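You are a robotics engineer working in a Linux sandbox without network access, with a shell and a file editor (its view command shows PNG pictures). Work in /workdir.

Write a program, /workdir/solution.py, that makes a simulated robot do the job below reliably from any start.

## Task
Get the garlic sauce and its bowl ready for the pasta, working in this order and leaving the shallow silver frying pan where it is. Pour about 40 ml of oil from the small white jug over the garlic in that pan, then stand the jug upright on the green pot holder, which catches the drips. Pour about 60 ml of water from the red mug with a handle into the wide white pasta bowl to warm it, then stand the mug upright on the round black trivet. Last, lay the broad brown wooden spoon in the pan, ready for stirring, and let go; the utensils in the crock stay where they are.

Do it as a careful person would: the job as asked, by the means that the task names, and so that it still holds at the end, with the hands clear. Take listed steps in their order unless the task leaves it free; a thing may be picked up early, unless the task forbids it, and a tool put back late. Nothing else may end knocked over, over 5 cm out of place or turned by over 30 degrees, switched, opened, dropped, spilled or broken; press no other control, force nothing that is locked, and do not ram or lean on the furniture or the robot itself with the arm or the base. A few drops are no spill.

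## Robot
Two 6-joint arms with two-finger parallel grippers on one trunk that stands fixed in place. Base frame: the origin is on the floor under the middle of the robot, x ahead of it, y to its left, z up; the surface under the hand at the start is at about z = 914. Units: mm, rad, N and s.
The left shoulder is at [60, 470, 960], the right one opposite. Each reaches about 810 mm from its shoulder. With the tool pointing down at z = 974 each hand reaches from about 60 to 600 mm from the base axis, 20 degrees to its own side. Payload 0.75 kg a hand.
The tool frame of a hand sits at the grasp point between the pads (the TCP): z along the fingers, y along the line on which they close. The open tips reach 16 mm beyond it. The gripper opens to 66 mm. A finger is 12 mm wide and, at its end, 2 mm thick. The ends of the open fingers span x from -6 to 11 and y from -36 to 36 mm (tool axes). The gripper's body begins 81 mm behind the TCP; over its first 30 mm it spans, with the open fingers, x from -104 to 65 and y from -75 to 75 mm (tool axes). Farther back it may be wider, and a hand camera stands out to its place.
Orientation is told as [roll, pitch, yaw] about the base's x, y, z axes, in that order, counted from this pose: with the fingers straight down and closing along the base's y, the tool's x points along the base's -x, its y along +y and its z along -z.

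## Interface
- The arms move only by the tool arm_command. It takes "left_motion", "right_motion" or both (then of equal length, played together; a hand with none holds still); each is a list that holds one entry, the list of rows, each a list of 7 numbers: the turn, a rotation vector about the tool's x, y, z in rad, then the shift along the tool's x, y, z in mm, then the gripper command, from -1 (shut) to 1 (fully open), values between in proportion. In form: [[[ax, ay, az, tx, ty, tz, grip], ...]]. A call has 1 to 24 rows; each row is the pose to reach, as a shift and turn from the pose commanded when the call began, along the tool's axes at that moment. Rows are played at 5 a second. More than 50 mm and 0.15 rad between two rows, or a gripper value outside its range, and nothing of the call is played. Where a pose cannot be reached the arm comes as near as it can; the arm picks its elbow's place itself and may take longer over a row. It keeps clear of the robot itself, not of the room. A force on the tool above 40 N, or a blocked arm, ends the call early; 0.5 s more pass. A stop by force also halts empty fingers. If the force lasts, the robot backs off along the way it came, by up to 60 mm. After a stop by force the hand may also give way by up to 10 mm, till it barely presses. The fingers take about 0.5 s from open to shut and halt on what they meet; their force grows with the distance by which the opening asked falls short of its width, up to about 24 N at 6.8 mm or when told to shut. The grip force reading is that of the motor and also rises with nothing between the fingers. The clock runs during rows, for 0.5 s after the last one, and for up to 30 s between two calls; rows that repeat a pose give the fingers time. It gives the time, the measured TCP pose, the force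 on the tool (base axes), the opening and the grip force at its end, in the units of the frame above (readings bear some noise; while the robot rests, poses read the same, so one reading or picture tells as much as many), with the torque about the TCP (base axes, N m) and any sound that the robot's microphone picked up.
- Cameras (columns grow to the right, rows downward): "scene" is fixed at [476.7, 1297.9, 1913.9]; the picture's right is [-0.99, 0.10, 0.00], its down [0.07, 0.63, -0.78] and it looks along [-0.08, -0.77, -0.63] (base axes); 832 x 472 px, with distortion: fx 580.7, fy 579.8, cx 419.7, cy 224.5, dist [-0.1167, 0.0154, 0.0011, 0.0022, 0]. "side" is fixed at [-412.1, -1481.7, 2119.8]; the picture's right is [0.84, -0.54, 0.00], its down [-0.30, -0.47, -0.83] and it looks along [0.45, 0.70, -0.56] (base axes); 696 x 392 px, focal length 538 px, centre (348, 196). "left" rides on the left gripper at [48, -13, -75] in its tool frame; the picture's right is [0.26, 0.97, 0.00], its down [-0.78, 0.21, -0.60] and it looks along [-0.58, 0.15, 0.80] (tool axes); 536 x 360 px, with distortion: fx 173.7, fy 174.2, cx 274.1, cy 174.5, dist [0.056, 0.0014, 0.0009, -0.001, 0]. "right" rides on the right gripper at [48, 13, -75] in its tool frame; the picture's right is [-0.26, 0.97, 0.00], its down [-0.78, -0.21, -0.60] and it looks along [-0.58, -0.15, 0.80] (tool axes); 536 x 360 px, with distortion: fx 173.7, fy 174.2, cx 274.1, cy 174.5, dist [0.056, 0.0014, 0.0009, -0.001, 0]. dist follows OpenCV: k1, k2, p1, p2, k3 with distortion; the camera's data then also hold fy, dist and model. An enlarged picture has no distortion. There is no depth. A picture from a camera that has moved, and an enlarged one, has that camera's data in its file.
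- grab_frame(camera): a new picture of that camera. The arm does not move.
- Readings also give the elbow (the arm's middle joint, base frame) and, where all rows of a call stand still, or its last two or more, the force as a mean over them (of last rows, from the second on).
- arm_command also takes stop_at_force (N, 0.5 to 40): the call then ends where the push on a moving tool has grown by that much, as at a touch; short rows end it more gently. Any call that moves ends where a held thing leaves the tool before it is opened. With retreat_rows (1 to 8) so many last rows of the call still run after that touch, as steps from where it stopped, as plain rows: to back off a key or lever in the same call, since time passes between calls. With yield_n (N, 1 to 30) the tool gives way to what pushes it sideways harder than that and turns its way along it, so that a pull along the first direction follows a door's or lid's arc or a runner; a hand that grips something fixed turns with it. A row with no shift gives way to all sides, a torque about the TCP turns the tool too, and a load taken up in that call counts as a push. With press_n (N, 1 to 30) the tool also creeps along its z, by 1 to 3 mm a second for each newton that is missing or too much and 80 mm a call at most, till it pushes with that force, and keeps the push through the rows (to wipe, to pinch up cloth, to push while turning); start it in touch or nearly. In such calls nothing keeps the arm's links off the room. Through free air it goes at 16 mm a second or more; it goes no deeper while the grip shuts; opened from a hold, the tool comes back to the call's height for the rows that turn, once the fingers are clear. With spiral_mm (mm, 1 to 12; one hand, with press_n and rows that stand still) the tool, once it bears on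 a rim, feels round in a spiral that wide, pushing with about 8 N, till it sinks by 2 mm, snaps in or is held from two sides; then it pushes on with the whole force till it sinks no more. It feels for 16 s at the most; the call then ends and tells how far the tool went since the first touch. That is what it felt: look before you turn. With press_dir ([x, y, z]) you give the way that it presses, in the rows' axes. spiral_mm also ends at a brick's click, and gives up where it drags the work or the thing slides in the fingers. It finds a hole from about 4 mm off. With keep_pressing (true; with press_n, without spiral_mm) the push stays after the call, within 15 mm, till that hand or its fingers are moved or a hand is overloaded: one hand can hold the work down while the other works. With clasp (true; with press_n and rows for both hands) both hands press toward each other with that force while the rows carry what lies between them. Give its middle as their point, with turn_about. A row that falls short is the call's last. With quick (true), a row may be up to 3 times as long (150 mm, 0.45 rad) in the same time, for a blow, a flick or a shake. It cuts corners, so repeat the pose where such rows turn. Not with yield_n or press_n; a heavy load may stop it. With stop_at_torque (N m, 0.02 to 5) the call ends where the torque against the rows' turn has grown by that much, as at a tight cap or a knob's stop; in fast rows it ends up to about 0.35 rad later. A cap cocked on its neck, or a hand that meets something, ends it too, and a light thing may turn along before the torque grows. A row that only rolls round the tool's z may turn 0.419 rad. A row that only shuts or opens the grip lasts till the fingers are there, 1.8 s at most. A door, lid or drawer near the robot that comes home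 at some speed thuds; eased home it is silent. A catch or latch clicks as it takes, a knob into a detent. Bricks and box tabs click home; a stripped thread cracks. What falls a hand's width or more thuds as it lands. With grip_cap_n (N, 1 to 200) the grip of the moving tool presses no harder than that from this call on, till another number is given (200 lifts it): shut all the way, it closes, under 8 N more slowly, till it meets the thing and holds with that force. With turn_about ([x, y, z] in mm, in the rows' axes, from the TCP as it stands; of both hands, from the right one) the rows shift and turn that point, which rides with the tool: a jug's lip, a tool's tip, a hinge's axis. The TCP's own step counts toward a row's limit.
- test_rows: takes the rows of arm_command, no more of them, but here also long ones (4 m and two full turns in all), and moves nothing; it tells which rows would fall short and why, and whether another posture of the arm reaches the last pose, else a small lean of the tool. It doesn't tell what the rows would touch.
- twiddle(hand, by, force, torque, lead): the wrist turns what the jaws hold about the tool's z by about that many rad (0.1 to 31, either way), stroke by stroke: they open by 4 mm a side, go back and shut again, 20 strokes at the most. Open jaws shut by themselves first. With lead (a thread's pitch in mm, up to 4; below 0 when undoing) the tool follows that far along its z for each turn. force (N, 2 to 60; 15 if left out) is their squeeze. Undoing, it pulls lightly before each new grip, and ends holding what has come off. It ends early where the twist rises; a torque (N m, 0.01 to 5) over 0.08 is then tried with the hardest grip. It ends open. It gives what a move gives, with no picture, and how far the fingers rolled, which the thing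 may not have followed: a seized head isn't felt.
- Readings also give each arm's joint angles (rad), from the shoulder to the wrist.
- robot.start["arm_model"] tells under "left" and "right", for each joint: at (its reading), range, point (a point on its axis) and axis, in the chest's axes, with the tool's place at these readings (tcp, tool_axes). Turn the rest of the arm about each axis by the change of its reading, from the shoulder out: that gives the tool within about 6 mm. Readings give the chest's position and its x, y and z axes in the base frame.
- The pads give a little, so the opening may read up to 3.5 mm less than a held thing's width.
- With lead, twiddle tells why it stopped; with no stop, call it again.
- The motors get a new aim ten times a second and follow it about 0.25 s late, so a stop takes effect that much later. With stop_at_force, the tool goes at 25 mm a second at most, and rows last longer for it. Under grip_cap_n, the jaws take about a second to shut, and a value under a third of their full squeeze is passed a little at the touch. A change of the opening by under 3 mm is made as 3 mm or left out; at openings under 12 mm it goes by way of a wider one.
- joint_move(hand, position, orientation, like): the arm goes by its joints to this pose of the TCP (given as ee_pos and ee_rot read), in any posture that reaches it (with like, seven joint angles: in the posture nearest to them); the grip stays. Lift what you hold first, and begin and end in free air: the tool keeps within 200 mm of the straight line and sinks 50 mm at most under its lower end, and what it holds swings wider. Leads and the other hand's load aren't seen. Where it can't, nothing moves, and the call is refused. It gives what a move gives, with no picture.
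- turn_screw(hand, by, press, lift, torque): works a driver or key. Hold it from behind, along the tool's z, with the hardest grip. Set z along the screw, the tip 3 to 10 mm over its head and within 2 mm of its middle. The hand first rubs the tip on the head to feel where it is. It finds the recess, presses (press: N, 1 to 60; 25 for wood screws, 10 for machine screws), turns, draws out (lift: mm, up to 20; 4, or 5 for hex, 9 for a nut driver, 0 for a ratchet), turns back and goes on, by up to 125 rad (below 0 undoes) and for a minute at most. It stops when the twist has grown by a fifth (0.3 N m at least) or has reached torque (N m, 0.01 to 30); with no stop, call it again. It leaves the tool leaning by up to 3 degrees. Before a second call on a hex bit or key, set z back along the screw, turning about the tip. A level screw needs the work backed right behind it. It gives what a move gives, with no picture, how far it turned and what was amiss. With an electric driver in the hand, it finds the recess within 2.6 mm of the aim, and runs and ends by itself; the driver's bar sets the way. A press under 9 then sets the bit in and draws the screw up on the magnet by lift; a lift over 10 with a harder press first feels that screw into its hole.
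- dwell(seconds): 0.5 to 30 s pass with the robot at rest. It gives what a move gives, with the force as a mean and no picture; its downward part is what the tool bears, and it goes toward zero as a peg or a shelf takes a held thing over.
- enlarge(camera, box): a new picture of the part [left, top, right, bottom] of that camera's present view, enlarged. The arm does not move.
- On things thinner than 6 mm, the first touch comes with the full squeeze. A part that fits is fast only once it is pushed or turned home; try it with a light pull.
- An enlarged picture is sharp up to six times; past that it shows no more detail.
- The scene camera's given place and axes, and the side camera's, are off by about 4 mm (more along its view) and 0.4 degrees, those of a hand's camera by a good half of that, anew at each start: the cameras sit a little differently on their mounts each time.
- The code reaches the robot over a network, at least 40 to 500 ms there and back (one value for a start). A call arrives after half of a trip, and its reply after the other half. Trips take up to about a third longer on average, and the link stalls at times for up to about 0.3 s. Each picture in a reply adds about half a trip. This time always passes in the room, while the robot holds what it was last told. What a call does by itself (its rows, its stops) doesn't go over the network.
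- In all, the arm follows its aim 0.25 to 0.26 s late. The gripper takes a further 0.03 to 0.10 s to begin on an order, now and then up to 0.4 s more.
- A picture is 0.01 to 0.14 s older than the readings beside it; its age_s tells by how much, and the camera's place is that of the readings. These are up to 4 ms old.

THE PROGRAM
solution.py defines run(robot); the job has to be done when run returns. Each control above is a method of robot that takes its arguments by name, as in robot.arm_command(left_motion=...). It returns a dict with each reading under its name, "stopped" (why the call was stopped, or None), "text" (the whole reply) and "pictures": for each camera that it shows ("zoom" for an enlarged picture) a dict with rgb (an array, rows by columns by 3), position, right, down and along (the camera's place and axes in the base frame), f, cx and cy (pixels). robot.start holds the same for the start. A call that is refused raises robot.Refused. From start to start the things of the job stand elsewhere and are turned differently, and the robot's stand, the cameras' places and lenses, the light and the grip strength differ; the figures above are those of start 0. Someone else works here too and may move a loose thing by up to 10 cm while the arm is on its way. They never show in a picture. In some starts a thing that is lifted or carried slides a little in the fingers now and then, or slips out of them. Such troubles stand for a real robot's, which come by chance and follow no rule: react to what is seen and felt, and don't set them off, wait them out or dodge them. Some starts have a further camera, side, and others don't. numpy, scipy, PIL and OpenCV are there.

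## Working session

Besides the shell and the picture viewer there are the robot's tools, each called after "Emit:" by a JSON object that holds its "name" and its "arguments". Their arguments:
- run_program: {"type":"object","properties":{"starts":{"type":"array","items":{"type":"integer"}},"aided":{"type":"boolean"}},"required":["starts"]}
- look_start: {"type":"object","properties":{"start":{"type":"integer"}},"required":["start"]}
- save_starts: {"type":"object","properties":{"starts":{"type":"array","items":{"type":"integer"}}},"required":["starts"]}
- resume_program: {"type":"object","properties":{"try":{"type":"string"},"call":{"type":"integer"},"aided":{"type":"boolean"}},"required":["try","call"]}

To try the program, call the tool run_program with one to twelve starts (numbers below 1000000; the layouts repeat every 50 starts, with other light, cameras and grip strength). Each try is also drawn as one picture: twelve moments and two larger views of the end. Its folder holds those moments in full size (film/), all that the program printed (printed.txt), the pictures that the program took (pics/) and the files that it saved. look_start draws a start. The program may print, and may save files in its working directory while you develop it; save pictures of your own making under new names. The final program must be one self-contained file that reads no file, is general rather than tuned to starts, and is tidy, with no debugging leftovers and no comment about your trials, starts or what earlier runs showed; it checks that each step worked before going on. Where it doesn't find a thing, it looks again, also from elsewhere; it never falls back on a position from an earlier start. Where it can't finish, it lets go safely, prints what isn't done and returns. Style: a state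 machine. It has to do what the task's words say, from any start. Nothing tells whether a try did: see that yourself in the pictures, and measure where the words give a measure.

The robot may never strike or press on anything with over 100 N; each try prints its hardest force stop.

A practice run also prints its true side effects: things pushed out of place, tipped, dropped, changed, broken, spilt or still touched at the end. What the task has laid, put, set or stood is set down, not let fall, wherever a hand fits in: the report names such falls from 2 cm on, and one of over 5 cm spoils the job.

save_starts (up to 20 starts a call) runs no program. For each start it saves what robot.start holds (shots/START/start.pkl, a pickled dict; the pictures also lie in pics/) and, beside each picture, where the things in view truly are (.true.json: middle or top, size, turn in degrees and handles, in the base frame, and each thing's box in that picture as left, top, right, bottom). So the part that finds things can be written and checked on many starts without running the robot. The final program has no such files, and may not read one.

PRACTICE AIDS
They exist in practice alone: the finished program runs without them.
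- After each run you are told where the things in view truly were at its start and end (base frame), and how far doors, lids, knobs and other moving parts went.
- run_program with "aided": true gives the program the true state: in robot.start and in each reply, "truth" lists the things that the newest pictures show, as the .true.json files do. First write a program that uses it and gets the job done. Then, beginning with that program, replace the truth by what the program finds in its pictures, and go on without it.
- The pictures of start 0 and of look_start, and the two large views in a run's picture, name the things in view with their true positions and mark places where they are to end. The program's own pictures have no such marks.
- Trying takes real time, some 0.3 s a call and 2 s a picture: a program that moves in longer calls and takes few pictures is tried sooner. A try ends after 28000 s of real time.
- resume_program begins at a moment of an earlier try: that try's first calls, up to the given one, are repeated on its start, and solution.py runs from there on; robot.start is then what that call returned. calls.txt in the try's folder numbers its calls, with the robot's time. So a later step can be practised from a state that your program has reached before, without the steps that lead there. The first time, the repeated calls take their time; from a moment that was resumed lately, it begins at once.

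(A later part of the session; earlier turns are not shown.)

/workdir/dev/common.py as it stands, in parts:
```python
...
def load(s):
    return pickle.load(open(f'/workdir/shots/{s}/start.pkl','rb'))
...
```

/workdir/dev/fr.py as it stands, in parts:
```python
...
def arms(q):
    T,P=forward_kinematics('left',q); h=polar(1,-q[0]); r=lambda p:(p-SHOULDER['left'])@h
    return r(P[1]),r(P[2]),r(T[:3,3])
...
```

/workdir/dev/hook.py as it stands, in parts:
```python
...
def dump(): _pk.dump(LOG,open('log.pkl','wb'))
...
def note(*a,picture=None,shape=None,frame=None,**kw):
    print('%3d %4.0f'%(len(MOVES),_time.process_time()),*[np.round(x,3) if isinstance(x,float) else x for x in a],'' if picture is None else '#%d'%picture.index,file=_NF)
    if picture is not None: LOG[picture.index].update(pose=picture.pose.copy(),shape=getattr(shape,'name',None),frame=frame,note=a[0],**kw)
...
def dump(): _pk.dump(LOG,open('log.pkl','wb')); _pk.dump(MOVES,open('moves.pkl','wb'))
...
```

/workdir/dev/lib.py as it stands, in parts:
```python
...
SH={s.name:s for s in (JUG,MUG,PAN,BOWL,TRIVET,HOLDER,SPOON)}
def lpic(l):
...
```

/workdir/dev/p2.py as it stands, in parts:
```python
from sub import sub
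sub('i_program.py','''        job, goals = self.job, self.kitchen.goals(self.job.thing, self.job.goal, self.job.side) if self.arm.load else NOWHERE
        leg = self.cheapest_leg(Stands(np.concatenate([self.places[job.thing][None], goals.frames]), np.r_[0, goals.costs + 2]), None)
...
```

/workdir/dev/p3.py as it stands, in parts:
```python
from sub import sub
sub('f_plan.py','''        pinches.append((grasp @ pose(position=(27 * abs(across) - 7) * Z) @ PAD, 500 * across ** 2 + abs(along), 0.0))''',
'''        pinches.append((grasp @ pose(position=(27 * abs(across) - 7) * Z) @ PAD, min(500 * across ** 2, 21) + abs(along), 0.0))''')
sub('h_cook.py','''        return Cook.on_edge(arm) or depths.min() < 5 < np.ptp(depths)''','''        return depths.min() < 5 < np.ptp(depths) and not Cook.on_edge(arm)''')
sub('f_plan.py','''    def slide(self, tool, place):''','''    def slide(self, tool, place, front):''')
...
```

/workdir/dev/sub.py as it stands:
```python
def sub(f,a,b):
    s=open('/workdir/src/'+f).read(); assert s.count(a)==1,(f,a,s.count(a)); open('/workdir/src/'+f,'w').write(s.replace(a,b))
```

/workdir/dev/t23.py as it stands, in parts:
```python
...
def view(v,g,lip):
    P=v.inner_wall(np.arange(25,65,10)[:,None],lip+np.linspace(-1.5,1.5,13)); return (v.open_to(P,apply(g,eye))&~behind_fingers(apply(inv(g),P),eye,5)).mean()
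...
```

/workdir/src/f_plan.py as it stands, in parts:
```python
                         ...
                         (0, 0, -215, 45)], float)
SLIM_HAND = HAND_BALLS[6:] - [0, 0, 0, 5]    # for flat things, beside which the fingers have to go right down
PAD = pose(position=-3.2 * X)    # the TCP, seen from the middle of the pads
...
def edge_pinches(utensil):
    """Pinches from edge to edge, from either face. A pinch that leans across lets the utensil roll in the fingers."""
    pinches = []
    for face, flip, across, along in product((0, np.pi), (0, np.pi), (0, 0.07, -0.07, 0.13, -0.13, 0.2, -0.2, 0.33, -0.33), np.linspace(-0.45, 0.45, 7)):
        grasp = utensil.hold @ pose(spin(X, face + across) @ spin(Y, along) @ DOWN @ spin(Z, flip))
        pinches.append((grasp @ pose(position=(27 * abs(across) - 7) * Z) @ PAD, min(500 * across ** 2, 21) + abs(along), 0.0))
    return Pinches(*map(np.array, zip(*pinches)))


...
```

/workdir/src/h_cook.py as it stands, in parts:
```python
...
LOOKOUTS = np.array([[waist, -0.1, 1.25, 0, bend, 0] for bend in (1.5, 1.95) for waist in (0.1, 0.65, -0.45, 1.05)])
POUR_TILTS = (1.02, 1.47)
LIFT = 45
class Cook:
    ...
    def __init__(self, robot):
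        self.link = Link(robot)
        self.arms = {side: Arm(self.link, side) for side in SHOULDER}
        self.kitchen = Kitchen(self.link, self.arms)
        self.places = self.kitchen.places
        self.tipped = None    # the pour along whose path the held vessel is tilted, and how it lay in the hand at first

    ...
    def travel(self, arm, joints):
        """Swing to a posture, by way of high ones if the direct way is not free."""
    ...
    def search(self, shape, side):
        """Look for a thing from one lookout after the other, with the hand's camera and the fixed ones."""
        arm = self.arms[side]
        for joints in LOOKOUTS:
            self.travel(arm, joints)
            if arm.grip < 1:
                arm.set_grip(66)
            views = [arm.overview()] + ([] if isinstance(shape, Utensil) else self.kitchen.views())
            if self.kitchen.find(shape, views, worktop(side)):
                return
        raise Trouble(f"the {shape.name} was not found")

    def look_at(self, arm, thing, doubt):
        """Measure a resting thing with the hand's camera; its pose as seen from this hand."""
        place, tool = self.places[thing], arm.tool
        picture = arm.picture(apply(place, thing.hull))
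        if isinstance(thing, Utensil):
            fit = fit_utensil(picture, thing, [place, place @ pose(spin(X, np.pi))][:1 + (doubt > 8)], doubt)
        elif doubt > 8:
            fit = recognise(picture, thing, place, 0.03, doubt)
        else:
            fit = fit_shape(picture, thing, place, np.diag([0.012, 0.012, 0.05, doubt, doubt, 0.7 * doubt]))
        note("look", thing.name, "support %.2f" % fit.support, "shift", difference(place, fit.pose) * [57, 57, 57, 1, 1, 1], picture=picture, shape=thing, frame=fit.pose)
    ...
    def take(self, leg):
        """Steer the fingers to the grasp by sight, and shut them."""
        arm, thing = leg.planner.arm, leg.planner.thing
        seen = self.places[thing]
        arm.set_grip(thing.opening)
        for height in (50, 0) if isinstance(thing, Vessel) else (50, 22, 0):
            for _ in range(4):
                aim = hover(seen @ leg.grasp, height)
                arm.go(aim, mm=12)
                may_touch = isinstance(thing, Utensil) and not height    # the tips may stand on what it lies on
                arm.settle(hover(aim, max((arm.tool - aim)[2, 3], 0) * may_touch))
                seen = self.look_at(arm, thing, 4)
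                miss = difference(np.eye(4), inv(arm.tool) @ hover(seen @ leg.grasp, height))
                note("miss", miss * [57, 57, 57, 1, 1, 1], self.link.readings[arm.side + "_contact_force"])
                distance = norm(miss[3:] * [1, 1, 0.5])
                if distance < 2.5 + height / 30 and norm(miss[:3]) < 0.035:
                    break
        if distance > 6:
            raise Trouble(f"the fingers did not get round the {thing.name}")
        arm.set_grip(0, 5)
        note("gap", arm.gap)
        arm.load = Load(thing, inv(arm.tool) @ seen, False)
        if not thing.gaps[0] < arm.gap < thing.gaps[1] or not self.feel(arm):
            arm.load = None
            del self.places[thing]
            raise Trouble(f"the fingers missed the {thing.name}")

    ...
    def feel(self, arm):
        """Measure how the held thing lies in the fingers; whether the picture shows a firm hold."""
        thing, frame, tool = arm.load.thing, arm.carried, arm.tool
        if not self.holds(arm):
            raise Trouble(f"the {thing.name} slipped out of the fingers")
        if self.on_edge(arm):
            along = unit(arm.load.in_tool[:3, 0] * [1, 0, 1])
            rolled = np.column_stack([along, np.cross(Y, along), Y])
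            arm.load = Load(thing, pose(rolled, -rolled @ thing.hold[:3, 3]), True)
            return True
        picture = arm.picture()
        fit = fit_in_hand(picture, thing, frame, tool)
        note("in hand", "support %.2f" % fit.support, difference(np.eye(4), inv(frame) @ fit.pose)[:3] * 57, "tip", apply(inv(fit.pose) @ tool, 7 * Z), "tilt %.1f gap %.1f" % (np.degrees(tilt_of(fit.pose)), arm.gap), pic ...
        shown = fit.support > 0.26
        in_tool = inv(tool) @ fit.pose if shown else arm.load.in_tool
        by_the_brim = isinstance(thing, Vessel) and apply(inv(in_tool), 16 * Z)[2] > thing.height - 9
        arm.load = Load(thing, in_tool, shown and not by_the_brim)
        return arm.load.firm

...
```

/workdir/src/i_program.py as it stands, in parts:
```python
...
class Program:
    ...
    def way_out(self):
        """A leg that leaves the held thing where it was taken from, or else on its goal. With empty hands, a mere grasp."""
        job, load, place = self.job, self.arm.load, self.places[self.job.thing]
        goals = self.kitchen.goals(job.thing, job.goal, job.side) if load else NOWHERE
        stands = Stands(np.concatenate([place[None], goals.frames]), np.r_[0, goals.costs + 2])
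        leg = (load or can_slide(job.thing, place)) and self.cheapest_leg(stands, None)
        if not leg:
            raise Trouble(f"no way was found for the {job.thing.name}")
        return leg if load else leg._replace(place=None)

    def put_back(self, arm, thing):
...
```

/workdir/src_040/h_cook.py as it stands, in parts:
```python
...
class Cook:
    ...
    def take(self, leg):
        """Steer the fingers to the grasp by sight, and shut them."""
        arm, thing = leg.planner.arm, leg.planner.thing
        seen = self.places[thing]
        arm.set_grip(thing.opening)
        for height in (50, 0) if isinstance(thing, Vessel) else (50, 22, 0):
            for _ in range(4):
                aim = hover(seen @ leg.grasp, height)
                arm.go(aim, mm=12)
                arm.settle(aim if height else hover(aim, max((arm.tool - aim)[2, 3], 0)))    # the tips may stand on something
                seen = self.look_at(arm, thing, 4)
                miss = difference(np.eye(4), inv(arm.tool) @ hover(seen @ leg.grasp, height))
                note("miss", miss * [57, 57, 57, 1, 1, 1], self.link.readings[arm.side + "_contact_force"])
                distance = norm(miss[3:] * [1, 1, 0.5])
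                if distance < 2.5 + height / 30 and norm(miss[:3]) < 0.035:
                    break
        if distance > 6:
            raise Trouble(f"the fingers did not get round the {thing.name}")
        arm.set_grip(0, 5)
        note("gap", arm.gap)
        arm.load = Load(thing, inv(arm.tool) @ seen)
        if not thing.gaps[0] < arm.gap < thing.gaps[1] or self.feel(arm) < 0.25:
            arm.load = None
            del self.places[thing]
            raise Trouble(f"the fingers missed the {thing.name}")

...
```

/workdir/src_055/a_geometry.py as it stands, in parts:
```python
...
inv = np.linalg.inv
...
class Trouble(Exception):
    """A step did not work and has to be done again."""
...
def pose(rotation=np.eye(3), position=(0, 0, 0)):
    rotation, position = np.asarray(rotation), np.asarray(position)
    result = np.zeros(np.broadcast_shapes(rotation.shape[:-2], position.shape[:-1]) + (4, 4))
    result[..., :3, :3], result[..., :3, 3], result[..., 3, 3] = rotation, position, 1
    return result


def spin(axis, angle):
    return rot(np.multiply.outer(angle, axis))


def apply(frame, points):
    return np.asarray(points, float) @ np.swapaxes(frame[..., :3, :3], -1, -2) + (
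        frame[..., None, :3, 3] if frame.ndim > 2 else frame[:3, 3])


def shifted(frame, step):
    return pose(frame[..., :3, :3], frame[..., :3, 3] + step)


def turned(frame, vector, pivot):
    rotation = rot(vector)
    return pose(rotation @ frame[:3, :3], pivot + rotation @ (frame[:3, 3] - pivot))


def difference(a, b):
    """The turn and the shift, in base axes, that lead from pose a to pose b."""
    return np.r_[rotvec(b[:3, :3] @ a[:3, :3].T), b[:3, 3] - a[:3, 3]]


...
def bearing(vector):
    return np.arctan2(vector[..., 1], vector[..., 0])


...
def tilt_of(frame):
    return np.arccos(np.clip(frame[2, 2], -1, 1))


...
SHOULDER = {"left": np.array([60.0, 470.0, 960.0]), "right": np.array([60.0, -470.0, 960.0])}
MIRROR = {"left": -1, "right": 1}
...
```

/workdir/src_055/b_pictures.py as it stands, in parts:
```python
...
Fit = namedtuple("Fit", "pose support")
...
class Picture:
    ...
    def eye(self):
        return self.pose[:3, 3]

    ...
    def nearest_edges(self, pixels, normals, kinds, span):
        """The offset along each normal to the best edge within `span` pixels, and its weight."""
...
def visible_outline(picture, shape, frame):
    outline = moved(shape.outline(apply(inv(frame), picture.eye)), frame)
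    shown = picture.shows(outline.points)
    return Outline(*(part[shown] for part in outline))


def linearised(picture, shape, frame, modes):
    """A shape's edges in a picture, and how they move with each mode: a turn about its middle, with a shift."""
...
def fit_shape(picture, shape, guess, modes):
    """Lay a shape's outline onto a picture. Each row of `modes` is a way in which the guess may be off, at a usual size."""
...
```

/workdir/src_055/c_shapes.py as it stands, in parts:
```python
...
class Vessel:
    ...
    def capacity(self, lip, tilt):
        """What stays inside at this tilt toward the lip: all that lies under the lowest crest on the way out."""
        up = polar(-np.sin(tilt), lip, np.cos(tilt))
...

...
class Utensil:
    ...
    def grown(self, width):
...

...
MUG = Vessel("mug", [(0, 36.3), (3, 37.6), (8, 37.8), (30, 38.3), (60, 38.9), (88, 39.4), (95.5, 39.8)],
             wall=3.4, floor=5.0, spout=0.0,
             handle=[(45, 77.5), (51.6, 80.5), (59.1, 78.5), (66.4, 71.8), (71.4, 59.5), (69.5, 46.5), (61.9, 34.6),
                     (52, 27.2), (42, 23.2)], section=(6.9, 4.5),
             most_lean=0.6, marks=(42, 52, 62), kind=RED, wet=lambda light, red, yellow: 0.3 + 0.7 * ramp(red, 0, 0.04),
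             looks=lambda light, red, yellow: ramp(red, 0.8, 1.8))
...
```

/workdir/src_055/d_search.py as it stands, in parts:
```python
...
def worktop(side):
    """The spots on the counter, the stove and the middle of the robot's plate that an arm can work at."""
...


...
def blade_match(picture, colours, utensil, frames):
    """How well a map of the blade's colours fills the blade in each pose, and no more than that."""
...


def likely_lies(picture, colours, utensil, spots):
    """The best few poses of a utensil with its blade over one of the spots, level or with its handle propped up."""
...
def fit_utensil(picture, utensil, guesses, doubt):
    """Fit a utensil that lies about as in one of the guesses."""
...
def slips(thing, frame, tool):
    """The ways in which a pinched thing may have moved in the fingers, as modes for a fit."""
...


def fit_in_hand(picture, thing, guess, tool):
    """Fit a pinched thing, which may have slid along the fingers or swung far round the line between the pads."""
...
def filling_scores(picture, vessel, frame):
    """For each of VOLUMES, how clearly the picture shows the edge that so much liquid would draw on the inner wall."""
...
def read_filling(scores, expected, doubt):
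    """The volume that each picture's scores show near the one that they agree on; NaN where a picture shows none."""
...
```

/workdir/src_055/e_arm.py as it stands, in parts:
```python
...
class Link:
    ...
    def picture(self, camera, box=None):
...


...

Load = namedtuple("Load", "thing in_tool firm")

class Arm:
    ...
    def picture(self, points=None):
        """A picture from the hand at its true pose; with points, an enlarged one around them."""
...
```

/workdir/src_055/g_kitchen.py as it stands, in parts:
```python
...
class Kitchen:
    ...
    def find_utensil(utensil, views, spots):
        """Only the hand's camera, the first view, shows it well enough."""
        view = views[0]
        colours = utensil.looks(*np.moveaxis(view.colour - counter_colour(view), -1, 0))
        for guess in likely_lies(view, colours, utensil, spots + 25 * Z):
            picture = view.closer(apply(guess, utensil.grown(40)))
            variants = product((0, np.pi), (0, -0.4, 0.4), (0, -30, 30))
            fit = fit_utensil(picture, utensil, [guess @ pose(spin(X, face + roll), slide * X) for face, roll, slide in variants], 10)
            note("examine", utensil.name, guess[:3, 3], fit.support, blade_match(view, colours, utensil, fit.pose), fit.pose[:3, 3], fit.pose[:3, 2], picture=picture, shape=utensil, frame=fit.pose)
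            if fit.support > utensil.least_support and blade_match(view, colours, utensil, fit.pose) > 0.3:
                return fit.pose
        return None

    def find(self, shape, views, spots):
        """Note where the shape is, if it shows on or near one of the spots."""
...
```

```bash
cd /workdir/dev; export OMP_NUM_THREADS=1; cat > t91.py <<'E'
from lib import *
D=[s for s in pickle.load(open('seqs.pkl','rb')) if not s['name'].startswith('042')]
def differential(A,B,thing,in_tool):
    # both pictures have pose in tool axes
    modes=slips(thing,in_tool,np.eye(4))
    pixels,normals,kinds,slopes=linearised(B,thing,in_tool,modes)
    (oa,wa),(ob,wb)=A.nearest_edges(pixels,normals,kinds,3),B.nearest_edges(pixels,normals,kinds,3)
    offsets,weights=ob-oa,wa*wb
    slopes,step=np.einsum("ni,nij->nj",normals,slopes),np.zeros(len(modes))
    for _ in range(8):
        trust=weights/(1+((offsets-slopes@step)/0.6)**2)**2
        step=np.linalg.solve((slopes.T*trust)@slopes+2*np.eye(len(modes)),(slopes.T*trust)@offsets)
    tw=step@modes
    return shifted(turned(in_tool,tw[:3],apply(in_tool,thing.middle)),tw[3:]),np.median(abs(offsets[weights>.5])),(trust.sum()/weights.sum())
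def intool(l):
    p=lpic(l); tool=p.tool; p.pose=inv(tool)@p.pose; h=p.hidden; p.hidden=lambda q:h(apply(tool,q)); return p,tool,inv(tool)@l['frame']
if __name__=='__main__':
  out=[]
  for s in D[int(sys.argv[1])::2]:
    V=SH[s['v']]; F=[intool(i[1]) for i in s['items'] if i[0]=='feel']
    anchor=F[1][2]; R=dict(name=s['name'],v=s['v'],cur=[f[2] for f in F],anc=[F[0][2],anchor],dif=[F[0][2],anchor],chg=[(0,1),(0,1)])
    for p,tool,cur in F[2:]:
        R['anc'].append(fit_in_hand(p,V,anchor,np.eye(4)).pose)
        d=differential(F[1][0],p,V,anchor); R['dif'].append(d[0]); R['chg'].append(d[1:])
    out.append(R)
  pickle.dump(out,open('o91_%s.pkl'%sys.argv[1],'wb'))
E
time (python3 t91.py 0 & python3 t91.py 1; wait)
cat > t92.py <<'E'
from lib import *
D={(s['name'],s['v']):s for s in pickle.load(open('seqs.pkl','rb'))}
O=sorted(pickle.load(open('o91_0.pkl','rb'))+pickle.load(open('o91_1.pkl','rb')),key=lambda r:(r['v'],r['name']))
res={}
for R in O:
    s=D[R['name'],R['v']]; V=SH[R['v']]; k=-1; row={m:[] for m in ('cur','anc','dif','fix')}; R['fix']=[R['cur'][1]]*len(R['cur']); pk=None; chg=[]
    for kind,l in s['items']:
        if kind=='feel': k+=1; tool=lpic(l).tool
        if kind=='peak':
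            pk={m:tool@R[m][k] for m in row}; chg.append(R['chg'][k][0]); G=[]
        if kind=='gauge' and pk: G.append((lpic(l),tool,k))
        if kind=='dose' and pk:
            for m in row:
                r=np.nanmedian(read_filling([filling_scores(p,V,t@R[m][j]) for p,t,j in G],np.nanmedian(l),10))
                lip=bearing(-pk[m][2,:3]); row[m].append(r-V.capacity(lip,tilt_of(pk[m])))
            pk=None
    if R['v']=='mug' or 0: print(R['name'],R['v'],' '.join('%s %s'%(m,np.round(row[m]).astype(int)) for m in row),np.round(chg,1))
    for m in row: res.setdefault((R['v'],m),[]).append(row[m])
for k,v in res.items():
    a=np.array([x[0] for x in v]); d=np.array([x[1]-x[0] for x in v if len(x)>1]); print(k,'first %.1f +- %.1f   second-first %.1f +- %.1f  max %.1f'%(np.nanmean(a),np.nanstd(a),np.nanmean(d),np.nanstd(d),np.nanmax(abs(d))))
E
time python3 t92.py 2>&1 | grep -v Warn | tail -45
```

```text
045_start18 mug cur [15 17] anc [34 27] dif [                  61 -9223372036854775808] fix [64 59] [1.4 1.7]
045_start30 mug cur [6 6] anc [6 6] dif [ 8 -2] fix [-6 -3] [0.9 0.9]
046_start18 mug cur [13 11] anc [26 19] dif [-9223372036854775808 -9223372036854775808] fix [-9223372036854775808 -9223372036854775808] [1.9 3.7]
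046_start24 mug cur [38 36 25] anc [35 40 29] dif [                  52 -9223372036854775808 -9223372036854775808] fix [                  53 -9223372036854775808 -9223372036854775808] [1.1 1.2 1.1]
046_start30 mug cur [13 19 15] anc [11 20 16] dif [-9223372036854775808 -9223372036854775808 -9223372036854775808] fix [-9223372036854775808 -9223372036854775808 -9223372036854775808] [1.  2.  3.3]
048_start2 mug cur [4 4] anc [5 4] dif [17 16] fix [14 16] [0.8 0.9]
051_start11 mug cur [10 11] anc [12 10] dif [2 5] fix [ 8 12] [1.2 1. ]
051_start13 mug cur [5 2] anc [ 9 11] dif [12 12] fix [15 21] [1.4 1.5]
051_start3 mug cur [10 10] anc [10 11] dif [9 9] fix [11 10] [0.8 1.1]
051_start5 mug cur [7 2] anc [ 8 19] dif [                  22 -9223372036854775808] fix [                  24 -9223372036854775808] [2.3 1.4]
051_start7 mug cur [14 11] anc [30 25] dif [-9223372036854775808 -9223372036854775808] fix [-9223372036854775808 -9223372036854775808] [1.7 1.3]
051_start9 mug cur [5 4] anc [ 7 12] dif [-9223372036854775808 -9223372036854775808] fix [-9223372036854775808 -9223372036854775808] [1.2 1.5]
052_start12 mug cur [6 3] anc [-9223372036854775808 -9223372036854775808] dif [-9223372036854775808 -9223372036854775808] fix [-9223372036854775808 -9223372036854775808] [2.1 1.9]
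052_start2 mug cur [12 16] anc [46 34] dif [-9223372036854775808                   49] fix [52 51] [1.9 1.3]
052_start25 mug cur [5 6] anc [5 7] dif [-4 -2] fix [-8 -5] [1.7 1.6]
052_start30 mug cur [ 6 11 14  8] anc [                  -5 -9223372036854775808 -9223372036854775808 -9223372036854775808] dif [-9223372036854775808 -9223372036854775808 -9223372036854775808 -9223372036854775808] fix [-9223372036854775808 -9223372036854775808 -9223372036854775808 -9223372036854775808] [1.5 2.8 2.8 3.1]
052_start34 mug cur [8 3] anc [11  9] dif [                  33 -9223372036854775808] fix [45 32] [1.2 1. ]
052_start39 mug cur [14 18 15] anc [-9223372036854775808                   33                   13] dif [-9223372036854775808 -9223372036854775808 -9223372036854775808] fix [-9223372036854775808 -9223372036854775808 -9223372036854775808] [0.9 2.7 2.9]
053_start100 mug cur [13 12] anc [14 15] dif [-9223372036854775808 -9223372036854775808] fix [-9223372036854775808 -9223372036854775808] [1.8 1.9]
053_start101 mug cur [13 11] anc [-9223372036854775808 -9223372036854775808] dif [-9223372036854775808 -9223372036854775808] fix [-9223372036854775808 -9223372036854775808] [1.1 1.1]
053_start104 mug cur [29 28] anc [28 12] dif [-9223372036854775808 -9223372036854775808] fix [-9223372036854775808 -9223372036854775808] [0.5 2. ]
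053_start106 mug cur [-5] anc [4] dif [-2] fix [-2] [0.4]
053_start108 mug cur [32 21] anc [                  29 -9223372036854775808] dif [-9223372036854775808 -9223372036854775808] fix [-9223372036854775808 -9223372036854775808] [1. 1.]
053_start110 mug cur [-7] anc [1] dif [-4] fix [-5] [0.3]
055_start100 mug cur [11  8] anc [25 24] dif [                  47 -9223372036854775808] fix [                  48 -9223372036854775808] [0.8 1.3]
055_start101 mug cur [17  8  9] anc [-9223372036854775808 -9223372036854775808 -9223372036854775808] dif [-9223372036854775808 -9223372036854775808 -9223372036854775808] fix [-9223372036854775808 -9223372036854775808 -9223372036854775808] [1.  1.1 1.4]
055_start114 mug cur [15 14] anc [25 24] dif [-9223372036854775808 -9223372036854775808] fix [-9223372036854775808 -9223372036854775808] [1.8 1.3]
055_start115 mug cur [17  9] anc [32 24] dif [-9223372036854775808 -9223372036854775808] fix [-9223372036854775808 -9223372036854775808] [2.1 1.6]
055_start117 mug cur [ 5  9 14 12] anc [ 5 10 11  6] dif [-2  4  2  2] fix [1 5 3 3] [1.8 1.8 1.7 2. ]
055_start119 mug cur [16  5] anc [16 27] dif [                  48 -9223372036854775808] fix [                  47 -9223372036854775808] [1.1 1.5]
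057_start102 mug cur [ 7 10 10] anc [12 19 17] dif [                  27 -9223372036854775808 -9223372036854775808] fix [-9223372036854775808 -9223372036854775808 -9223372036854775808] [0.8 1.4 1.3]
057_start120 mug cur [19 17] anc [12 14] dif [3 6] fix [4 7] [0.7 1. ]
057_start121 mug cur [14 -6] anc [-9223372036854775808 -9223372036854775808] dif [-9223372036854775808 -9223372036854775808] fix [-9223372036854775808 -9223372036854775808] [1.8 1.4]
057_start122 mug cur [13 11] anc [14 12] dif [-3 -1] fix [-4  3] [0.1 0.2]
057_start123 mug cur [18  9] anc [35 30] dif [                  50 -9223372036854775808] fix [-9223372036854775808 -9223372036854775808] [1.8 1.7]
057_start126 mug cur [7 4] anc [20 18] dif [                  44 -9223372036854775808] fix [-9223372036854775808 -9223372036854775808] [2.6 2.6]
057_start128 mug cur [8 5] anc [26 31] dif [                  62 -9223372036854775808] fix [                  61 -9223372036854775808] [0.9 0.5]
('jug', 'cur') first 3.1 +- 4.3   second-first -1.6 +- 2.7  max 8.8
('jug', 'anc') first 2.5 +- 5.7   second-first -0.6 +- 4.7  max 19.1
('jug', 'dif') first 1.9 +- 8.7   second-first -0.9 +- 5.0  max 19.8
('jug', 'fix') first 1.4 +- 8.2   second-first 0.1 +- 4.5  max 15.8
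('mug', 'cur') first 11.6 +- 8.4   second-first -2.0 +- 5.0  max 20.4
('mug', 'anc') first 16.9 +- 11.8   second-first -0.2 +- 6.0  max 15.3
('mug', 'dif') first 21.7 +- 22.5   second-first 0.6 +- 4.1  max 10.1
('mug', 'fix') first 21.4 +- 24.6   second-first 1.1 +- 4.8  max 12.4
numpy/_core/fromnumeric.py:3860: RuntimeWarning: Mean of empty slice.
  return _methods._mean(a, axis=axis, dtype=dtype,
numpy/_core/_methods.py:144: RuntimeWarning: invalid value encountered in scalar divide
  ret = ret.dtype.type(ret / rcount)

real	5m3.722s
user	9m16.642s
sys	0m5.947s

real	1m12.376s
user	1m10.523s
sys	0m1.759s
```

```bash
cd /workdir/dev; export OMP_NUM_THREADS=1; cat > t93.py <<'E'
from t91 import *
import warnings; warnings.simplefilter('ignore')
res={}
for s in D:
    V=SH[s['v']]; F=[intool(i[1]) for i in s['items'] if i[0]=='feel']
    k=-1; peaks=[]; reads=[]
    for kind,l in s['items']:
        if kind=='feel': k+=1
        if kind=='peak': peaks.append(k)
        if kind=='dose' and peaks: reads.append(np.nanmedian(l))
    if len(peaks)<2: continue
    a,b=peaks[:2]
    def cap(tool,T): T=tool@T; return V.capacity(bearing(-T[2,:3]),tilt_of(T))
    c1=reads[0]-cap(F[a][1],F[a][2])
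    d=differential(F[a][0],F[b][0],V,F[a][2]); d2=differential(F[b][0],F[a][0],V,F[b][2])
    back=F[b][2]@inv(d2[0])@F[a][2]
    P=dict(cur=F[b][2],fix=F[a][2],dif=d[0],back=back)
    row={m:reads[1]-cap(F[b][1],T)-c1 for m,T in P.items()}
    t0=tilt_of(F[b][1]@F[a][2])
    if V is MUG: print(s['name'],'c1 %3.0f'%c1,' '.join('%s %3.0f (%4.1f)'%(m,x,np.degrees(tilt_of(F[b][1]@P[m])-t0)) for m,x in row.items()),'chg %.1f %.2f'%d[1:],'total %.0f'%np.degrees(tilt_of(F[a][1]@F[a][2])-tilt_of(F[a][1]@F[1][2])))
    for m in row: res.setdefault((s['v'],m),[]).append(row[m])
for k,v in res.items(): print(k,'%.1f +- %.1f max %.1f'%(np.nanmean(v),np.nanstd(v),np.nanmax(np.abs(v))))
E
time python3 t93.py
```

```text
043_start3 c1   6 cur   1 (-0.7) fix   4 ( 0.0) dif   4 ( 0.1) back   5 ( 0.2) chg 0.3 0.75 total -1
045_start16 c1  16 cur   2 (-0.2) fix   3 ( 0.0) dif   2 (-0.2) back   2 (-0.3) chg 0.4 0.86 total 1
045_start18 c1  15 cur   2 (-0.0) fix   2 ( 0.0) dif   2 ( 0.1) back   2 ( 0.1) chg 0.1 0.87 total -7
045_start30 c1   6 cur  -1 ( 0.2) fix  -1 ( 0.0) dif  -1 ( 0.1) back  -0 ( 0.2) chg 0.4 0.79 total 2
046_start18 c1  12 cur  -2 (-0.2) fix  -1 ( 0.0) dif  -1 (-0.0) back  -1 (-0.0) chg 0.1 0.91 total -6
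046_start24 c1  28 cur   7 (-1.1) fix  12 ( 0.0) dif  12 ( 0.1) back  12 ( 0.0) chg 1.0 0.46 total -3
046_start30 c1  13 cur   5 (-0.1) fix   6 ( 0.0) dif   5 (-0.1) back   5 (-0.1) chg 0.9 0.72 total 0
048_start2 c1   4 cur   0 (-0.3) fix   2 ( 0.0) dif   1 (-0.2) back   1 (-0.2) chg 0.3 0.78 total -1
051_start11 c1  10 cur   2 ( 0.4) fix   0 ( 0.0) dif   1 ( 0.1) back   1 ( 0.0) chg 0.5 0.83 total -0
051_start13 c1   5 cur  -2 (-1.0) fix   1 ( 0.0) dif   2 ( 0.2) back   1 (-0.2) chg 0.7 0.68 total -2
051_start3 c1   9 cur   1 ( 0.0) fix   1 ( 0.0) dif   1 (-0.2) back   1 (-0.1) chg 0.3 0.64 total -1
051_start5 c1   7 cur  -5 (-4.2) fix  11 ( 0.0) dif  11 (-0.1) back  11 (-0.0) chg 0.5 0.66 total -2
051_start7 c1  13 cur  -2 ( 1.4) fix  -8 ( 0.0) dif  -9 (-0.3) back  -8 (-0.0) chg 1.4 0.31 total -7
051_start9 c1   5 cur  -1 ( 0.4) fix  -3 ( 0.0) dif  -1 ( 0.4) back  -1 ( 0.3) chg 0.7 0.84 total -3
052_start12 c1   6 cur  -2 (-0.9) fix   2 ( 0.0) dif   2 (-0.1) back   2 ( 0.1) chg 0.6 0.78 total -1
052_start2 c1  11 cur   5 (-0.0) fix   5 ( 0.0) dif   5 ( 0.0) back   5 (-0.0) chg 0.3 0.75 total -9
052_start25 c1   5 cur   1 ( 0.1) fix   0 ( 0.0) dif   1 ( 0.1) back   1 ( 0.1) chg 0.2 0.78 total 2
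052_start30 c1   6 cur   4 (-1.5) fix  12 ( 0.0) dif  10 (-0.2) back  11 (-0.2) chg 0.4 0.86 total -3
052_start34 c1   8 cur  -5 (-0.9) fix  -1 ( 0.0) dif  -3 (-0.4) back  -2 (-0.1) chg 0.3 0.87 total -4
052_start39 c1  13 cur   5 (-5.2) fix  25 ( 0.0) dif  24 (-0.5) back  24 (-0.3) chg 1.2 0.47 total -2
053_start100 c1  13 cur  -0 (-0.6) fix   2 ( 0.0) dif   2 ( 0.0) back   2 ( 0.0) chg 0.7 0.73 total -5
053_start101 c1  13 cur  -4 ( 0.3) fix  -5 ( 0.0) dif  -3 ( 0.3) back  -4 ( 0.2) chg 1.2 0.60 total -2
053_start104 c1  29 cur  -1 (-2.0) fix   6 ( 0.0) dif   8 ( 0.6) back   7 ( 0.4) chg 1.1 0.50 total -3
053_start108 c1  30 cur  -8 (-1.3) fix  -3 ( 0.0) dif  -3 (-0.0) back  -3 (-0.1) chg 0.1 0.86 total 1
055_start100 c1  11 cur  -3 (-0.2) fix  -2 ( 0.0) dif  -1 ( 0.3) back  -2 (-0.0) chg 0.2 0.77 total -8
055_start101 c1  15 cur  -7 (-2.0) fix   2 ( 0.0) dif   7 ( 1.2) back   4 ( 0.6) chg 0.9 0.62 total 0
055_start114 c1  15 cur  -1 (-0.6) fix   2 ( 0.0) dif   2 ( 0.1) back   2 ( 0.1) chg 0.1 0.82 total -6
055_start115 c1  17 cur  -7 (-2.0) fix   0 ( 0.0) dif   0 (-0.0) back  -0 (-0.2) chg 0.2 0.79 total -5
055_start117 c1   6 cur   3 (-0.3) fix   4 ( 0.0) dif   5 ( 0.1) back   4 (-0.1) chg 0.1 0.91 total -0
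055_start119 c1  16 cur -10 (-2.8) fix   3 ( 0.0) dif   2 (-0.3) back   4 ( 0.2) chg 1.1 0.50 total -3
057_start102 c1   7 cur   4 (-0.9) fix   7 ( 0.0) dif   8 ( 0.5) back   8 ( 0.3) chg 0.7 0.52 total -2
057_start120 c1  18 cur  -0 (-0.2) fix   0 ( 0.0) dif  -1 (-0.3) back  -1 (-0.3) chg 0.3 0.85 total 2
057_start121 c1  14 cur -19 (-2.4) fix  -9 ( 0.0) dif  -9 ( 0.0) back -10 (-0.0) chg 0.1 0.90 total -3
057_start122 c1  13 cur  -1 (-0.1) fix  -1 ( 0.0) dif  -0 ( 0.1) back  -1 (-0.1) chg 0.1 0.91 total 1
057_start123 c1  17 cur  -7 (-2.4) fix   3 ( 0.0) dif   3 ( 0.0) back   3 ( 0.1) chg 0.4 0.90 total -8
057_start126 c1   7 cur  -3 (-1.4) fix   3 ( 0.0) dif   3 (-0.1) back   3 ( 0.1) chg 0.5 0.88 total -5
057_start128 c1   8 cur  -3 (-0.7) fix   1 ( 0.0) dif  -0 (-0.2) back   0 (-0.1) chg 0.3 0.83 total -9
('jug', 'cur') -1.3 +- 2.4 max 7.8
('jug', 'fix') -1.0 +- 2.6 max 8.7
('jug', 'dif') -1.0 +- 2.5 max 8.3
('jug', 'back') -0.9 +- 2.6 max 8.5
('mug', 'cur') -1.4 +- 4.9 max 19.4
('mug', 'fix') 2.2 +- 5.9 max 25.3
('mug', 'dif') 2.3 +- 5.8 max 23.7
('mug', 'back') 2.3 +- 5.8 max 24.3
real	0m10.739s
user	0m10.311s
sys	0m0.408s
```

```bash
cd /workdir/dev; export OMP_NUM_THREADS=1; cat > t94.py <<'E'
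from t91 import *
import warnings; warnings.simplefilter('ignore')
out=[]
for s in D[int(sys.argv[1])::2]:
    V=SH[s['v']]; F=[i[1] for i in s['items'] if i[0]=='feel']
    k=-1; peaks=[]; reads=[]
    for kind,l in s['items']:
        if kind=='feel': k+=1
        if kind=='peak': peaks.append(k)
        if kind=='dose' and peaks: reads.append(np.nanmedian(l))
    def cap(tool,T): T=tool@T; return V.capacity(bearing(-T[2,:3]),tilt_of(T))
    rows=[]
    for a,r in list(zip(peaks,reads))[:2]:
        p,tool,T=intool(F[a]); c=[r-cap(tool,T)]
        for it in range(16):
            T=fit_shape(p,V,T,slips(V,T,np.eye(4))).pose
            if it in (1,3,7,15): c.append(r-cap(tool,T))
        rows.append(c)
    out.append((s['name'],s['v'],np.array(rows)))
pickle.dump(out,open('o94_%s.pkl'%sys.argv[1],'wb'))
E
time (python3 t94.py 0 & python3 t94.py 1; wait)
cat > t95.py <<'E'
from lib import *
O=sorted(pickle.load(open('o94_0.pkl','rb'))+pickle.load(open('o94_1.pkl','rb')),key=lambda r:(r[1],r[0]))
for v in ('jug','mug'):
    a=np.array([r[2][0] for r in O if r[1]==v]); d=np.array([r[2][1]-r[2][0] for r in O if r[1]==v and len(r[2])>1])
    print(v,np.nanmean(a,0),np.nanstd(a,0),'|',np.nanmean(d,0),np.nanstd(d,0))
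for r in O:
    if r[1]=='mug' and np.ptp(r[2])>9: print(r[0],*r[2].round())
E
python3 t95.py
```

```text
jug [2.93 2.83 2.66 3.04 2.76] [4.1  4.61 4.59 4.8  4.8 ] | [-1.31 -1.13 -0.78 -1.31 -0.86] [2.37 2.43 2.55 2.4  2.73]
mug [11.21 10.06  8.92  7.98  7.06] [7.38 7.25 7.43 7.7  8.07] | [-1.4  -1.55 -0.55 -0.27  0.1 ] [4.92 5.07 5.24 4.76 4.98]
046_start24 [28. 27. 25. 25. 25.] [35. 33. 31. 26. 19.]
046_start30 [13. 13.  9.  5.  3.] [19. 18. 17. 16. 12.]
051_start11 [10.  9.  9.  9. 11.] [12. 13. 14. 16. 18.]
051_start5 [7. 5. 3. 2. 3.] [ 2. -1. -3. -6. -6.]
052_start30 [  6.   2.  -3.  -7. -12.] [10.  4.  2.  1. -1.]
052_start39 [13. 13. 11. 10. 11.] [18. 16. 16. 13.  7.]
053_start101 [13.  9.  8.  7.  1.] [10.  3.  3.  2.  3.]
053_start104 [29. 25. 24. 24. 23.] [28. 19. 18. 13. 12.]
053_start108 [30. 28. 27. 24. 17.] [22. 21. 21. 20. 19.]
055_start115 [17. 14. 11.  6.  6.] [10.  8.  7.  5.  2.]
055_start117 [6. 5. 4. 4. 2.] [ 9. 11. 14. 13. 12.]
055_start119 [16.  7.  2.  2.  1.] [6. 5. 5. 5. 5.]
057_start121 [14. 14. 10. -0. -3.] [ -5.  -9. -12. -11. -10.]
057_start123 [17. 15. 13.  8.  4.] [10. 10. 13. 13. 11.]
057_start126 [ 7.  4.  2.  0. -3.] [4. 3. 3. 2. 2.]
real	1m37.048s
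user	2m50.083s
sys	0m3.238s
```

```bash
cd /workdir; rm -rf src_057; cp -r src src_057; cd dev; export OMP_NUM_THREADS=1; python3 - <<'E'
from sub import sub
sub('d_search','''VOLUMES = np.arange(5, 200, 0.5)
''','''def lies_still(picture, earlier, thing, frame):
    """Whether a held thing's edges lie in this picture just where they lay in the earlier one."""
    outline = visible_outline(picture, thing, frame)
    if len(outline.points) < 20:
        return False
    offsets, weights = zip(*(view.nearest_edges(*picture.normals(outline), outline.kinds, 3) for view in (picture, earlier)))
    changes = abs(np.subtract(*offsets))[np.minimum(*weights) > 0.5]
    return len(changes) > 20 and np.median(changes) < 0.5


VOLUMES = np.arange(5, 200, 0.5)
''') if 0 else None
E
cat sub.py
```

```text
def sub(f,a,b):
    s=open('/workdir/src/'+f).read(); assert s.count(a)==1,(f,a,s.count(a)); open('/workdir/src/'+f,'w').write(s.replace(a,b))
```

```bash
cd /workdir/dev; export OMP_NUM_THREADS=1; python3 - <<'E'
from sub import sub
sub('d_search.py','''VOLUMES = np.arange(5, 200, 0.5)
''','''def lies_still(picture, earlier, thing, frame):
    """Whether a held thing's edges lie in this picture just where they lay in the earlier one."""
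    outline = visible_outline(picture, thing, frame)
    if len(outline.points) < 20:
        return False
    offsets, weights = zip(*(view.nearest_edges(*picture.normals(outline), outline.kinds, 3) for view in (picture, earlier)))
    changes = abs(np.subtract(*offsets))[np.minimum(*weights) > 0.5]
    return len(changes) > 20 and np.median(changes) < 0.5


VOLUMES = np.arange(5, 200, 0.5)
''')
sub('e_arm.py','''Load = namedtuple("Load", "thing in_tool firm")''','''Load = namedtuple("Load", "thing in_tool firm picture", defaults=(False, None))''')
sub('h_cook.py','''arm.load = Load(thing, inv(arm.tool) @ seen, False)''','''arm.load = Load(thing, inv(arm.tool) @ seen)''')
sub('h_cook.py','''        picture = arm.picture()
        fit = fit_in_hand(picture, thing, frame, tool)
''','''        picture = arm.picture()
        if arm.load.firm and arm.load.picture and lies_still(picture, arm.load.picture, thing, frame):
            note("in hand", "still", "tilt %.1f gap %.1f" % (np.degrees(tilt_of(frame)), arm.gap), picture=picture, shape=thing, frame=frame)
            return True
        fit = fit_in_hand(picture, thing, frame, tool)
''')
sub('h_cook.py','''shown and not by_the_brim)''','''shown and not by_the_brim, picture)''')
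sub('g_kitchen.py','''        for guess in likely_lies(view, colours, utensil, spots + 25 * Z):
''','''        best = Fit(None, utensil.least_support)
        for guess in likely_lies(view, colours, utensil, spots + 25 * Z):
''')
sub('g_kitchen.py','''            if fit.support > utensil.least_support and blade_match(view, colours, utensil, fit.pose) > 0.3:
                return fit.pose
        return None
''','''            if fit.support > best.support and blade_match(view, colours, utensil, fit.pose) > 0.3:
                best = fit
            if best.support > 0.55:
                break
        return best.pose
''')
sub('h_cook.py','''POUR_TILTS =''','''LOW_LOOKOUT = np.array([-0.92, 2.32, 0, 0.78, 0])    # all joints but the waist
POUR_TILTS =''')
sub('h_cook.py','''        """Look for a thing from one lookout after the other, with the hand's camera and the fixed ones."""
        arm = self.arms[side]
        for joints in LOOKOUTS:
''','''        """Look for a thing with the hand's camera and the fixed ones. Each search begins at another lookout."""
        arm = self.arms[side]
        self.searches[shape] += 1
        for joints in np.roll(LOOKOUTS, 1 - self.searches[shape], axis=0):
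''')
sub('h_cook.py','''            if self.kitchen.find(shape, views, worktop(side)):
                return
        raise Trouble(f"the {shape.name} was not found")
''','''            if self.kitchen.find(shape, views, worktop(side)):
                return self.look_across(arm, shape) if isinstance(shape, Utensil) else None
        raise Trouble(f"the {shape.name} was not found")

    def look_across(self, arm, utensil):
        """Measure how a utensil is rolled, which shows well only from low down."""
        place = self.places[utensil]
        self.travel(arm, np.r_[MIRROR[arm.side] * bearing(place[:3, 3] - SHOULDER[arm.side]), LOW_LOOKOUT])
        picture = arm.picture(apply(place, utensil.grown(30)))
        fit = fit_utensil(picture, utensil, place @ pose(spin(X, np.add.outer([0, np.pi], [0, 0.25, -0.25, 0.5, -0.5]).ravel())), 10)
        note("across", utensil.name, "support %.2f" % fit.support, "shift", difference(place, fit.pose) * [57, 57, 57, 1, 1, 1], fit.pose[:3, 2], picture=picture, shape=utensil, frame=fit.pose)
        if fit.support > utensil.least_support:
            self.places[utensil] = fit.pose
''')
sub('h_cook.py','''        self.places = self.kitchen.places
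        self.tipped''','''        self.places, self.searches = self.kitchen.places, Counter()
        self.tipped''')
sub('f_plan.py','[0, 0, 0, 5]','[0, 0, 0, 8]')
sub('f_plan.py','np.linspace(-0.45, 0.45, 7)):','np.linspace(-0.45, 0.45, 13)):')
sub('i_program.py','''        if not leg:
            raise Trouble(f"no way was found for the {job.thing.name}")''','''        if not leg:
            if not load:
                del self.places[job.thing]
            raise Trouble(f"no way was found for the {job.thing.name}")''')
E
./mk.sh e16.py
```

```text
(no output)
```

Emit:
{"name": "run_program", "arguments": {"starts": [128,127,129,131]}}

```text
start 128: the program ran to its end; ended at 120 s after 74 calls; force stops 0; side effects: none; picture: runs/058_start128/film.png
truly, at the start (base frame, mm): milk jug middle [397.0, 173.0, 964.0], turned 176.0 degrees; frying pan middle [429.0, -192.0, 978.0], turned -118.0 degrees; pot holder middle [410.0, 330.0, 920.0], turned -90.0 degrees; mug middle [580.0, 158.0, 961.0], turned -18.0 degrees; pasta bowl middle [415.0, 610.0, 936.0], turned -96.0 degrees; trivet middle [610.0, 330.0, 923.0], turned -90.0 degrees; wooden spoon middle [588.0, -494.0, 943.0], turned -90.0 degrees; burner grate middle [472.0, -538.0, 922.0], turned -90.0 degrees; front right burner knob middle [303.0, -519.0, 838.0], turned to 0.0 degrees (shut 0.0, open 165.0); back right burner knob middle [303.0, -619.0, 838.0], turned to 0.0 degrees (shut 0.0, open 165.0); oven knob middle [303.0, -317.0, 838.0], turned to 0.0 degrees (shut 0.0, open 265.0); stock pot lid middle [699.0, -538.0, 1094.0], turned 0.0 degrees; back left burner knob middle [303.0, -15.0, 838.0], turned to 0.0 degrees (shut 0.0, open 165.0); stock pot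 middle [699.0, -538.0, 1003.0], turned 0.0 degrees
truly, at the end (base frame, mm): milk jug middle [397.0, 173.0, 964.0], turned 176.0 degrees; frying pan middle [429.0, -192.0, 978.0], turned -118.0 degrees; pot holder middle [410.0, 330.0, 920.0], turned -90.0 degrees; mug middle [580.0, 158.0, 961.0], turned -18.0 degrees; pasta bowl middle [415.0, 610.0, 936.0], turned -96.0 degrees; trivet middle [610.0, 330.0, 923.0], turned -90.0 degrees; wooden spoon middle [514.0, -173.0, 973.0], turned -59.0 degrees; back right burner knob middle [303.0, -619.0, 838.0], turned to 0.0 degrees (shut 0.0, open 165.0); front right burner knob middle [303.0, -519.0, 838.0], turned to 0.0 degrees (shut 0.0, open 165.0)
truly, parts that move: front right burner knob turns from 0 (shut) to 165 (open) degrees: 0 at the start, 0 to 0 on the way, 0 at the end; back right burner knob turns from 0 (shut) to 165 (open) degrees: 0 at the start, 0 to 0 on the way, 0 at the end; oven knob turns from 0 (shut) to 265 (open) degrees: 0 at the start, 0 to 0 on the way, 0 at the end; back left burner knob turns from 0 (shut) to 165 (open) degrees: 0 at the start, 0 to 0 on the way, 0 at the end; front left burner knob turns from 0 (shut) to 165 (open) degrees: 0 at the start, 0 to 0 on the way, 0 at the end

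start 127: the program ran to its end; ended at 126 s after 80 calls; force stops 0; side effects: none; picture: runs/058_start127/film.png
truly, at the start (base frame, mm): milk jug middle [400.0, 148.0, 964.0], turned -12.0 degrees; frying pan middle [429.0, -192.0, 978.0], turned -118.0 degrees; pot holder middle [384.0, 326.0, 920.0], turned 1.0 degrees; mug middle [554.0, 161.0, 961.0], turned -97.0 degrees; pasta bowl middle [420.0, 614.0, 936.0], turned -83.0 degrees; trivet middle [610.0, 330.0, 923.0], turned -90.0 degrees; wooden spoon middle [588.0, -494.0, 943.0], turned -90.0 degrees; burner grate middle [472.0, -538.0, 922.0], turned -90.0 degrees; front right burner knob middle [303.0, -519.0, 838.0], turned to 0.0 degrees (shut 0.0, open 165.0); back right burner knob middle [303.0, -619.0, 838.0], turned to 0.0 degrees (shut 0.0, open 165.0); oven knob middle [303.0, -317.0, 838.0], turned to 0.0 degrees (shut 0.0, open 265.0); back left burner knob middle [303.0, -15.0, 838.0], turned to 0.0 degrees (shut 0.0, open 165.0); stock pot lid middle [699.0, -538.0, 1094.0], turned 0.0 degrees; burner grate middle [472.0, -100.0, 922.0], turned -90.0 degrees; stock pot middle [699.0, -538.0, 1003.0], turned 0.0 degrees
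truly, at the end (base frame, mm): milk jug middle [400.0, 148.0, 964.0], turned -12.0 degrees; frying pan middle [429.0, -192.0, 978.0], turned -118.0 degrees; pot holder middle [384.0, 326.0, 920.0], turned 1.0 degrees; mug middle [554.0, 161.0, 961.0], turned -97.0 degrees; pasta bowl middle [420.0, 614.0, 936.0], turned -83.0 degrees; trivet middle [610.0, 330.0, 923.0], turned -90.0 degrees; wooden spoon middle [470.0, -31.0, 972.0], turned 90.0 degrees
truly, parts that move: front right burner knob turns from 0 (shut) to 165 (open) degrees: 0 at the start, 0 to 0 on the way, 0 at the end; back right burner knob turns from 0 (shut) to 165 (open) degrees: 0 at the start, 0 to 0 on the way, 0 at the end; oven knob turns from 0 (shut) to 265 (open) degrees: 0 at the start, 0 to 0 on the way, 0 at the end; back left burner knob turns from 0 (shut) to 165 (open) degrees: 0 at the start, 0 to 0 on the way, 0 at the end; front left burner knob turns from 0 (shut) to 165 (open) degrees: 0 at the start, 0 to 0 on the way, 0 at the end

start 129: the program ran to its end; ended at 121 s after 73 calls; force stops 0; side effects: none; picture: runs/058_start129/film.png
truly, at the start (base frame, mm): milk jug middle [432.0, 158.0, 964.0], turned 92.0 degrees; frying pan middle [429.0, -192.0, 978.0], turned -118.0 degrees; pot holder middle [393.0, 355.0, 920.0], turned 88.0 degrees; mug middle [585.0, 172.0, 961.0], turned 15.0 degrees; pasta bowl middle [435.0, 628.0, 936.0], turned 85.0 degrees; trivet middle [610.0, 330.0, 923.0], turned -90.0 degrees; wooden spoon middle [588.0, -494.0, 943.0], turned -90.0 degrees; burner grate middle [472.0, -538.0, 922.0], turned -90.0 degrees; front right burner knob middle [303.0, -519.0, 838.0], turned to 0.0 degrees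 (shut 0.0, open 165.0); back right burner knob middle [303.0, -619.0, 838.0], turned to 0.0 degrees (shut 0.0, open 165.0); oven knob middle [303.0, -317.0, 838.0], turned to 0.0 degrees (shut 0.0, open 265.0); stock pot lid middle [699.0, -538.0, 1094.0], turned 0.0 degrees; back left burner knob middle [303.0, -15.0, 838.0], turned to 0.0 degrees (shut 0.0, open 165.0); stock pot middle [699.0, -538.0, 1003.0], turned 0.0 degrees; burner grate middle [472.0, -100.0, 922.0], turned -90.0 degrees
truly, at the end (base frame, mm): milk jug middle [432.0, 158.0, 964.0], turned 92.0 degrees; frying pan middle [429.0, -192.0, 978.0], turned -118.0 degrees; pot holder middle [393.0, 355.0, 920.0], turned 88.0 degrees; mug middle [585.0, 172.0, 961.0], turned 15.0 degrees; pasta bowl middle [435.0, 628.0, 936.0], turned 85.0 degrees; trivet middle [610.0, 330.0, 923.0], turned -90.0 degrees; wooden spoon middle [510.0, -42.0, 972.0], turned 60.0 degrees; back right burner knob middle [303.0, -619.0, 838.0], turned to 0.0 degrees (shut 0.0, open 165.0)
truly, parts that move: front right burner knob turns from 0 (shut) to 165 (open) degrees: 0 at the start, 0 to 0 on the way, 0 at the end; back right burner knob turns from 0 (shut) to 165 (open) degrees: 0 at the start, 0 to 0 on the way, 0 at the end; oven knob turns from 0 (shut) to 265 (open) degrees: 0 at the start, 0 to 0 on the way, 0 at the end; back left burner knob turns from 0 (shut) to 165 (open) degrees: 0 at the start, 0 to 0 on the way, 0 at the end; front left burner knob turns from 0 (shut) to 165 (open) degrees: 0 at the start, 0 to 0 on the way, 0 at the end

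start 131: the program ran to its end; ended at 145 s after 81 calls; force stops 0; side effects: none; picture: runs/058_start131/film.png
truly, at the start (base frame, mm): milk jug middle [342.0, 213.0, 964.0], turned 31.0 degrees; frying pan middle [379.0, -142.0, 978.0], turned -118.0 degrees; pot holder middle [360.0, 380.0, 920.0], turned -90.0 degrees; mug middle [520.0, 213.0, 961.0], turned -32.0 degrees; pasta bowl middle [345.0, 715.0, 936.0], turned -10.0 degrees; trivet middle [560.0, 380.0, 923.0], turned -90.0 degrees; wooden spoon middle [538.0, -444.0, 943.0], turned -90.0 degrees; burner grate middle [422.0, -488.0, 922.0], turned -90.0 degrees; front right burner knob middle [253.0, -469.0, 838.0], turned to 0.0 degrees (shut 0.0, open 165.0); back right burner knob middle [253.0, -569.0, 838.0], turned to 0.0 degrees (shut 0.0, open 165.0); stock pot lid middle [649.0, -488.0, 1094.0], turned 0.0 degrees; stock pot middle [649.0, -488.0, 1003.0], turned 0.0 degrees; burner grate middle [646.0, -488.0, 922.0], turned 90.0 degrees
truly, at the end (base frame, mm): milk jug middle [342.0, 213.0, 964.0], turned 31.0 degrees; frying pan middle [379.0, -142.0, 978.0], turned -118.0 degrees; pot holder middle [360.0, 380.0, 920.0], turned -90.0 degrees; mug middle [520.0, 213.0, 961.0], turned -32.0 degrees; pasta bowl middle [345.0, 715.0, 936.0], turned -10.0 degrees; trivet middle [560.0, 380.0, 923.0], turned -90.0 degrees; wooden spoon middle [414.0, 24.0, 973.0], turned 91.0 degrees
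truly, parts that move: front right burner knob turns from 0 (shut) to 165 (open) degrees: 0 at the start, 0 to 0 on the way, 0 at the end; back right burner knob turns from 0 (shut) to 165 (open) degrees: 0 at the start, 0 to 0 on the way, 0 at the end; back left burner knob turns from 0 (shut) to 165 (open) degrees: 0 at the start, 0 to 0 on the way, 0 at the end; front left burner knob turns from 0 (shut) to 165 (open) degrees: 0 at the start, 0 to 0 on the way, 0 at the end
```

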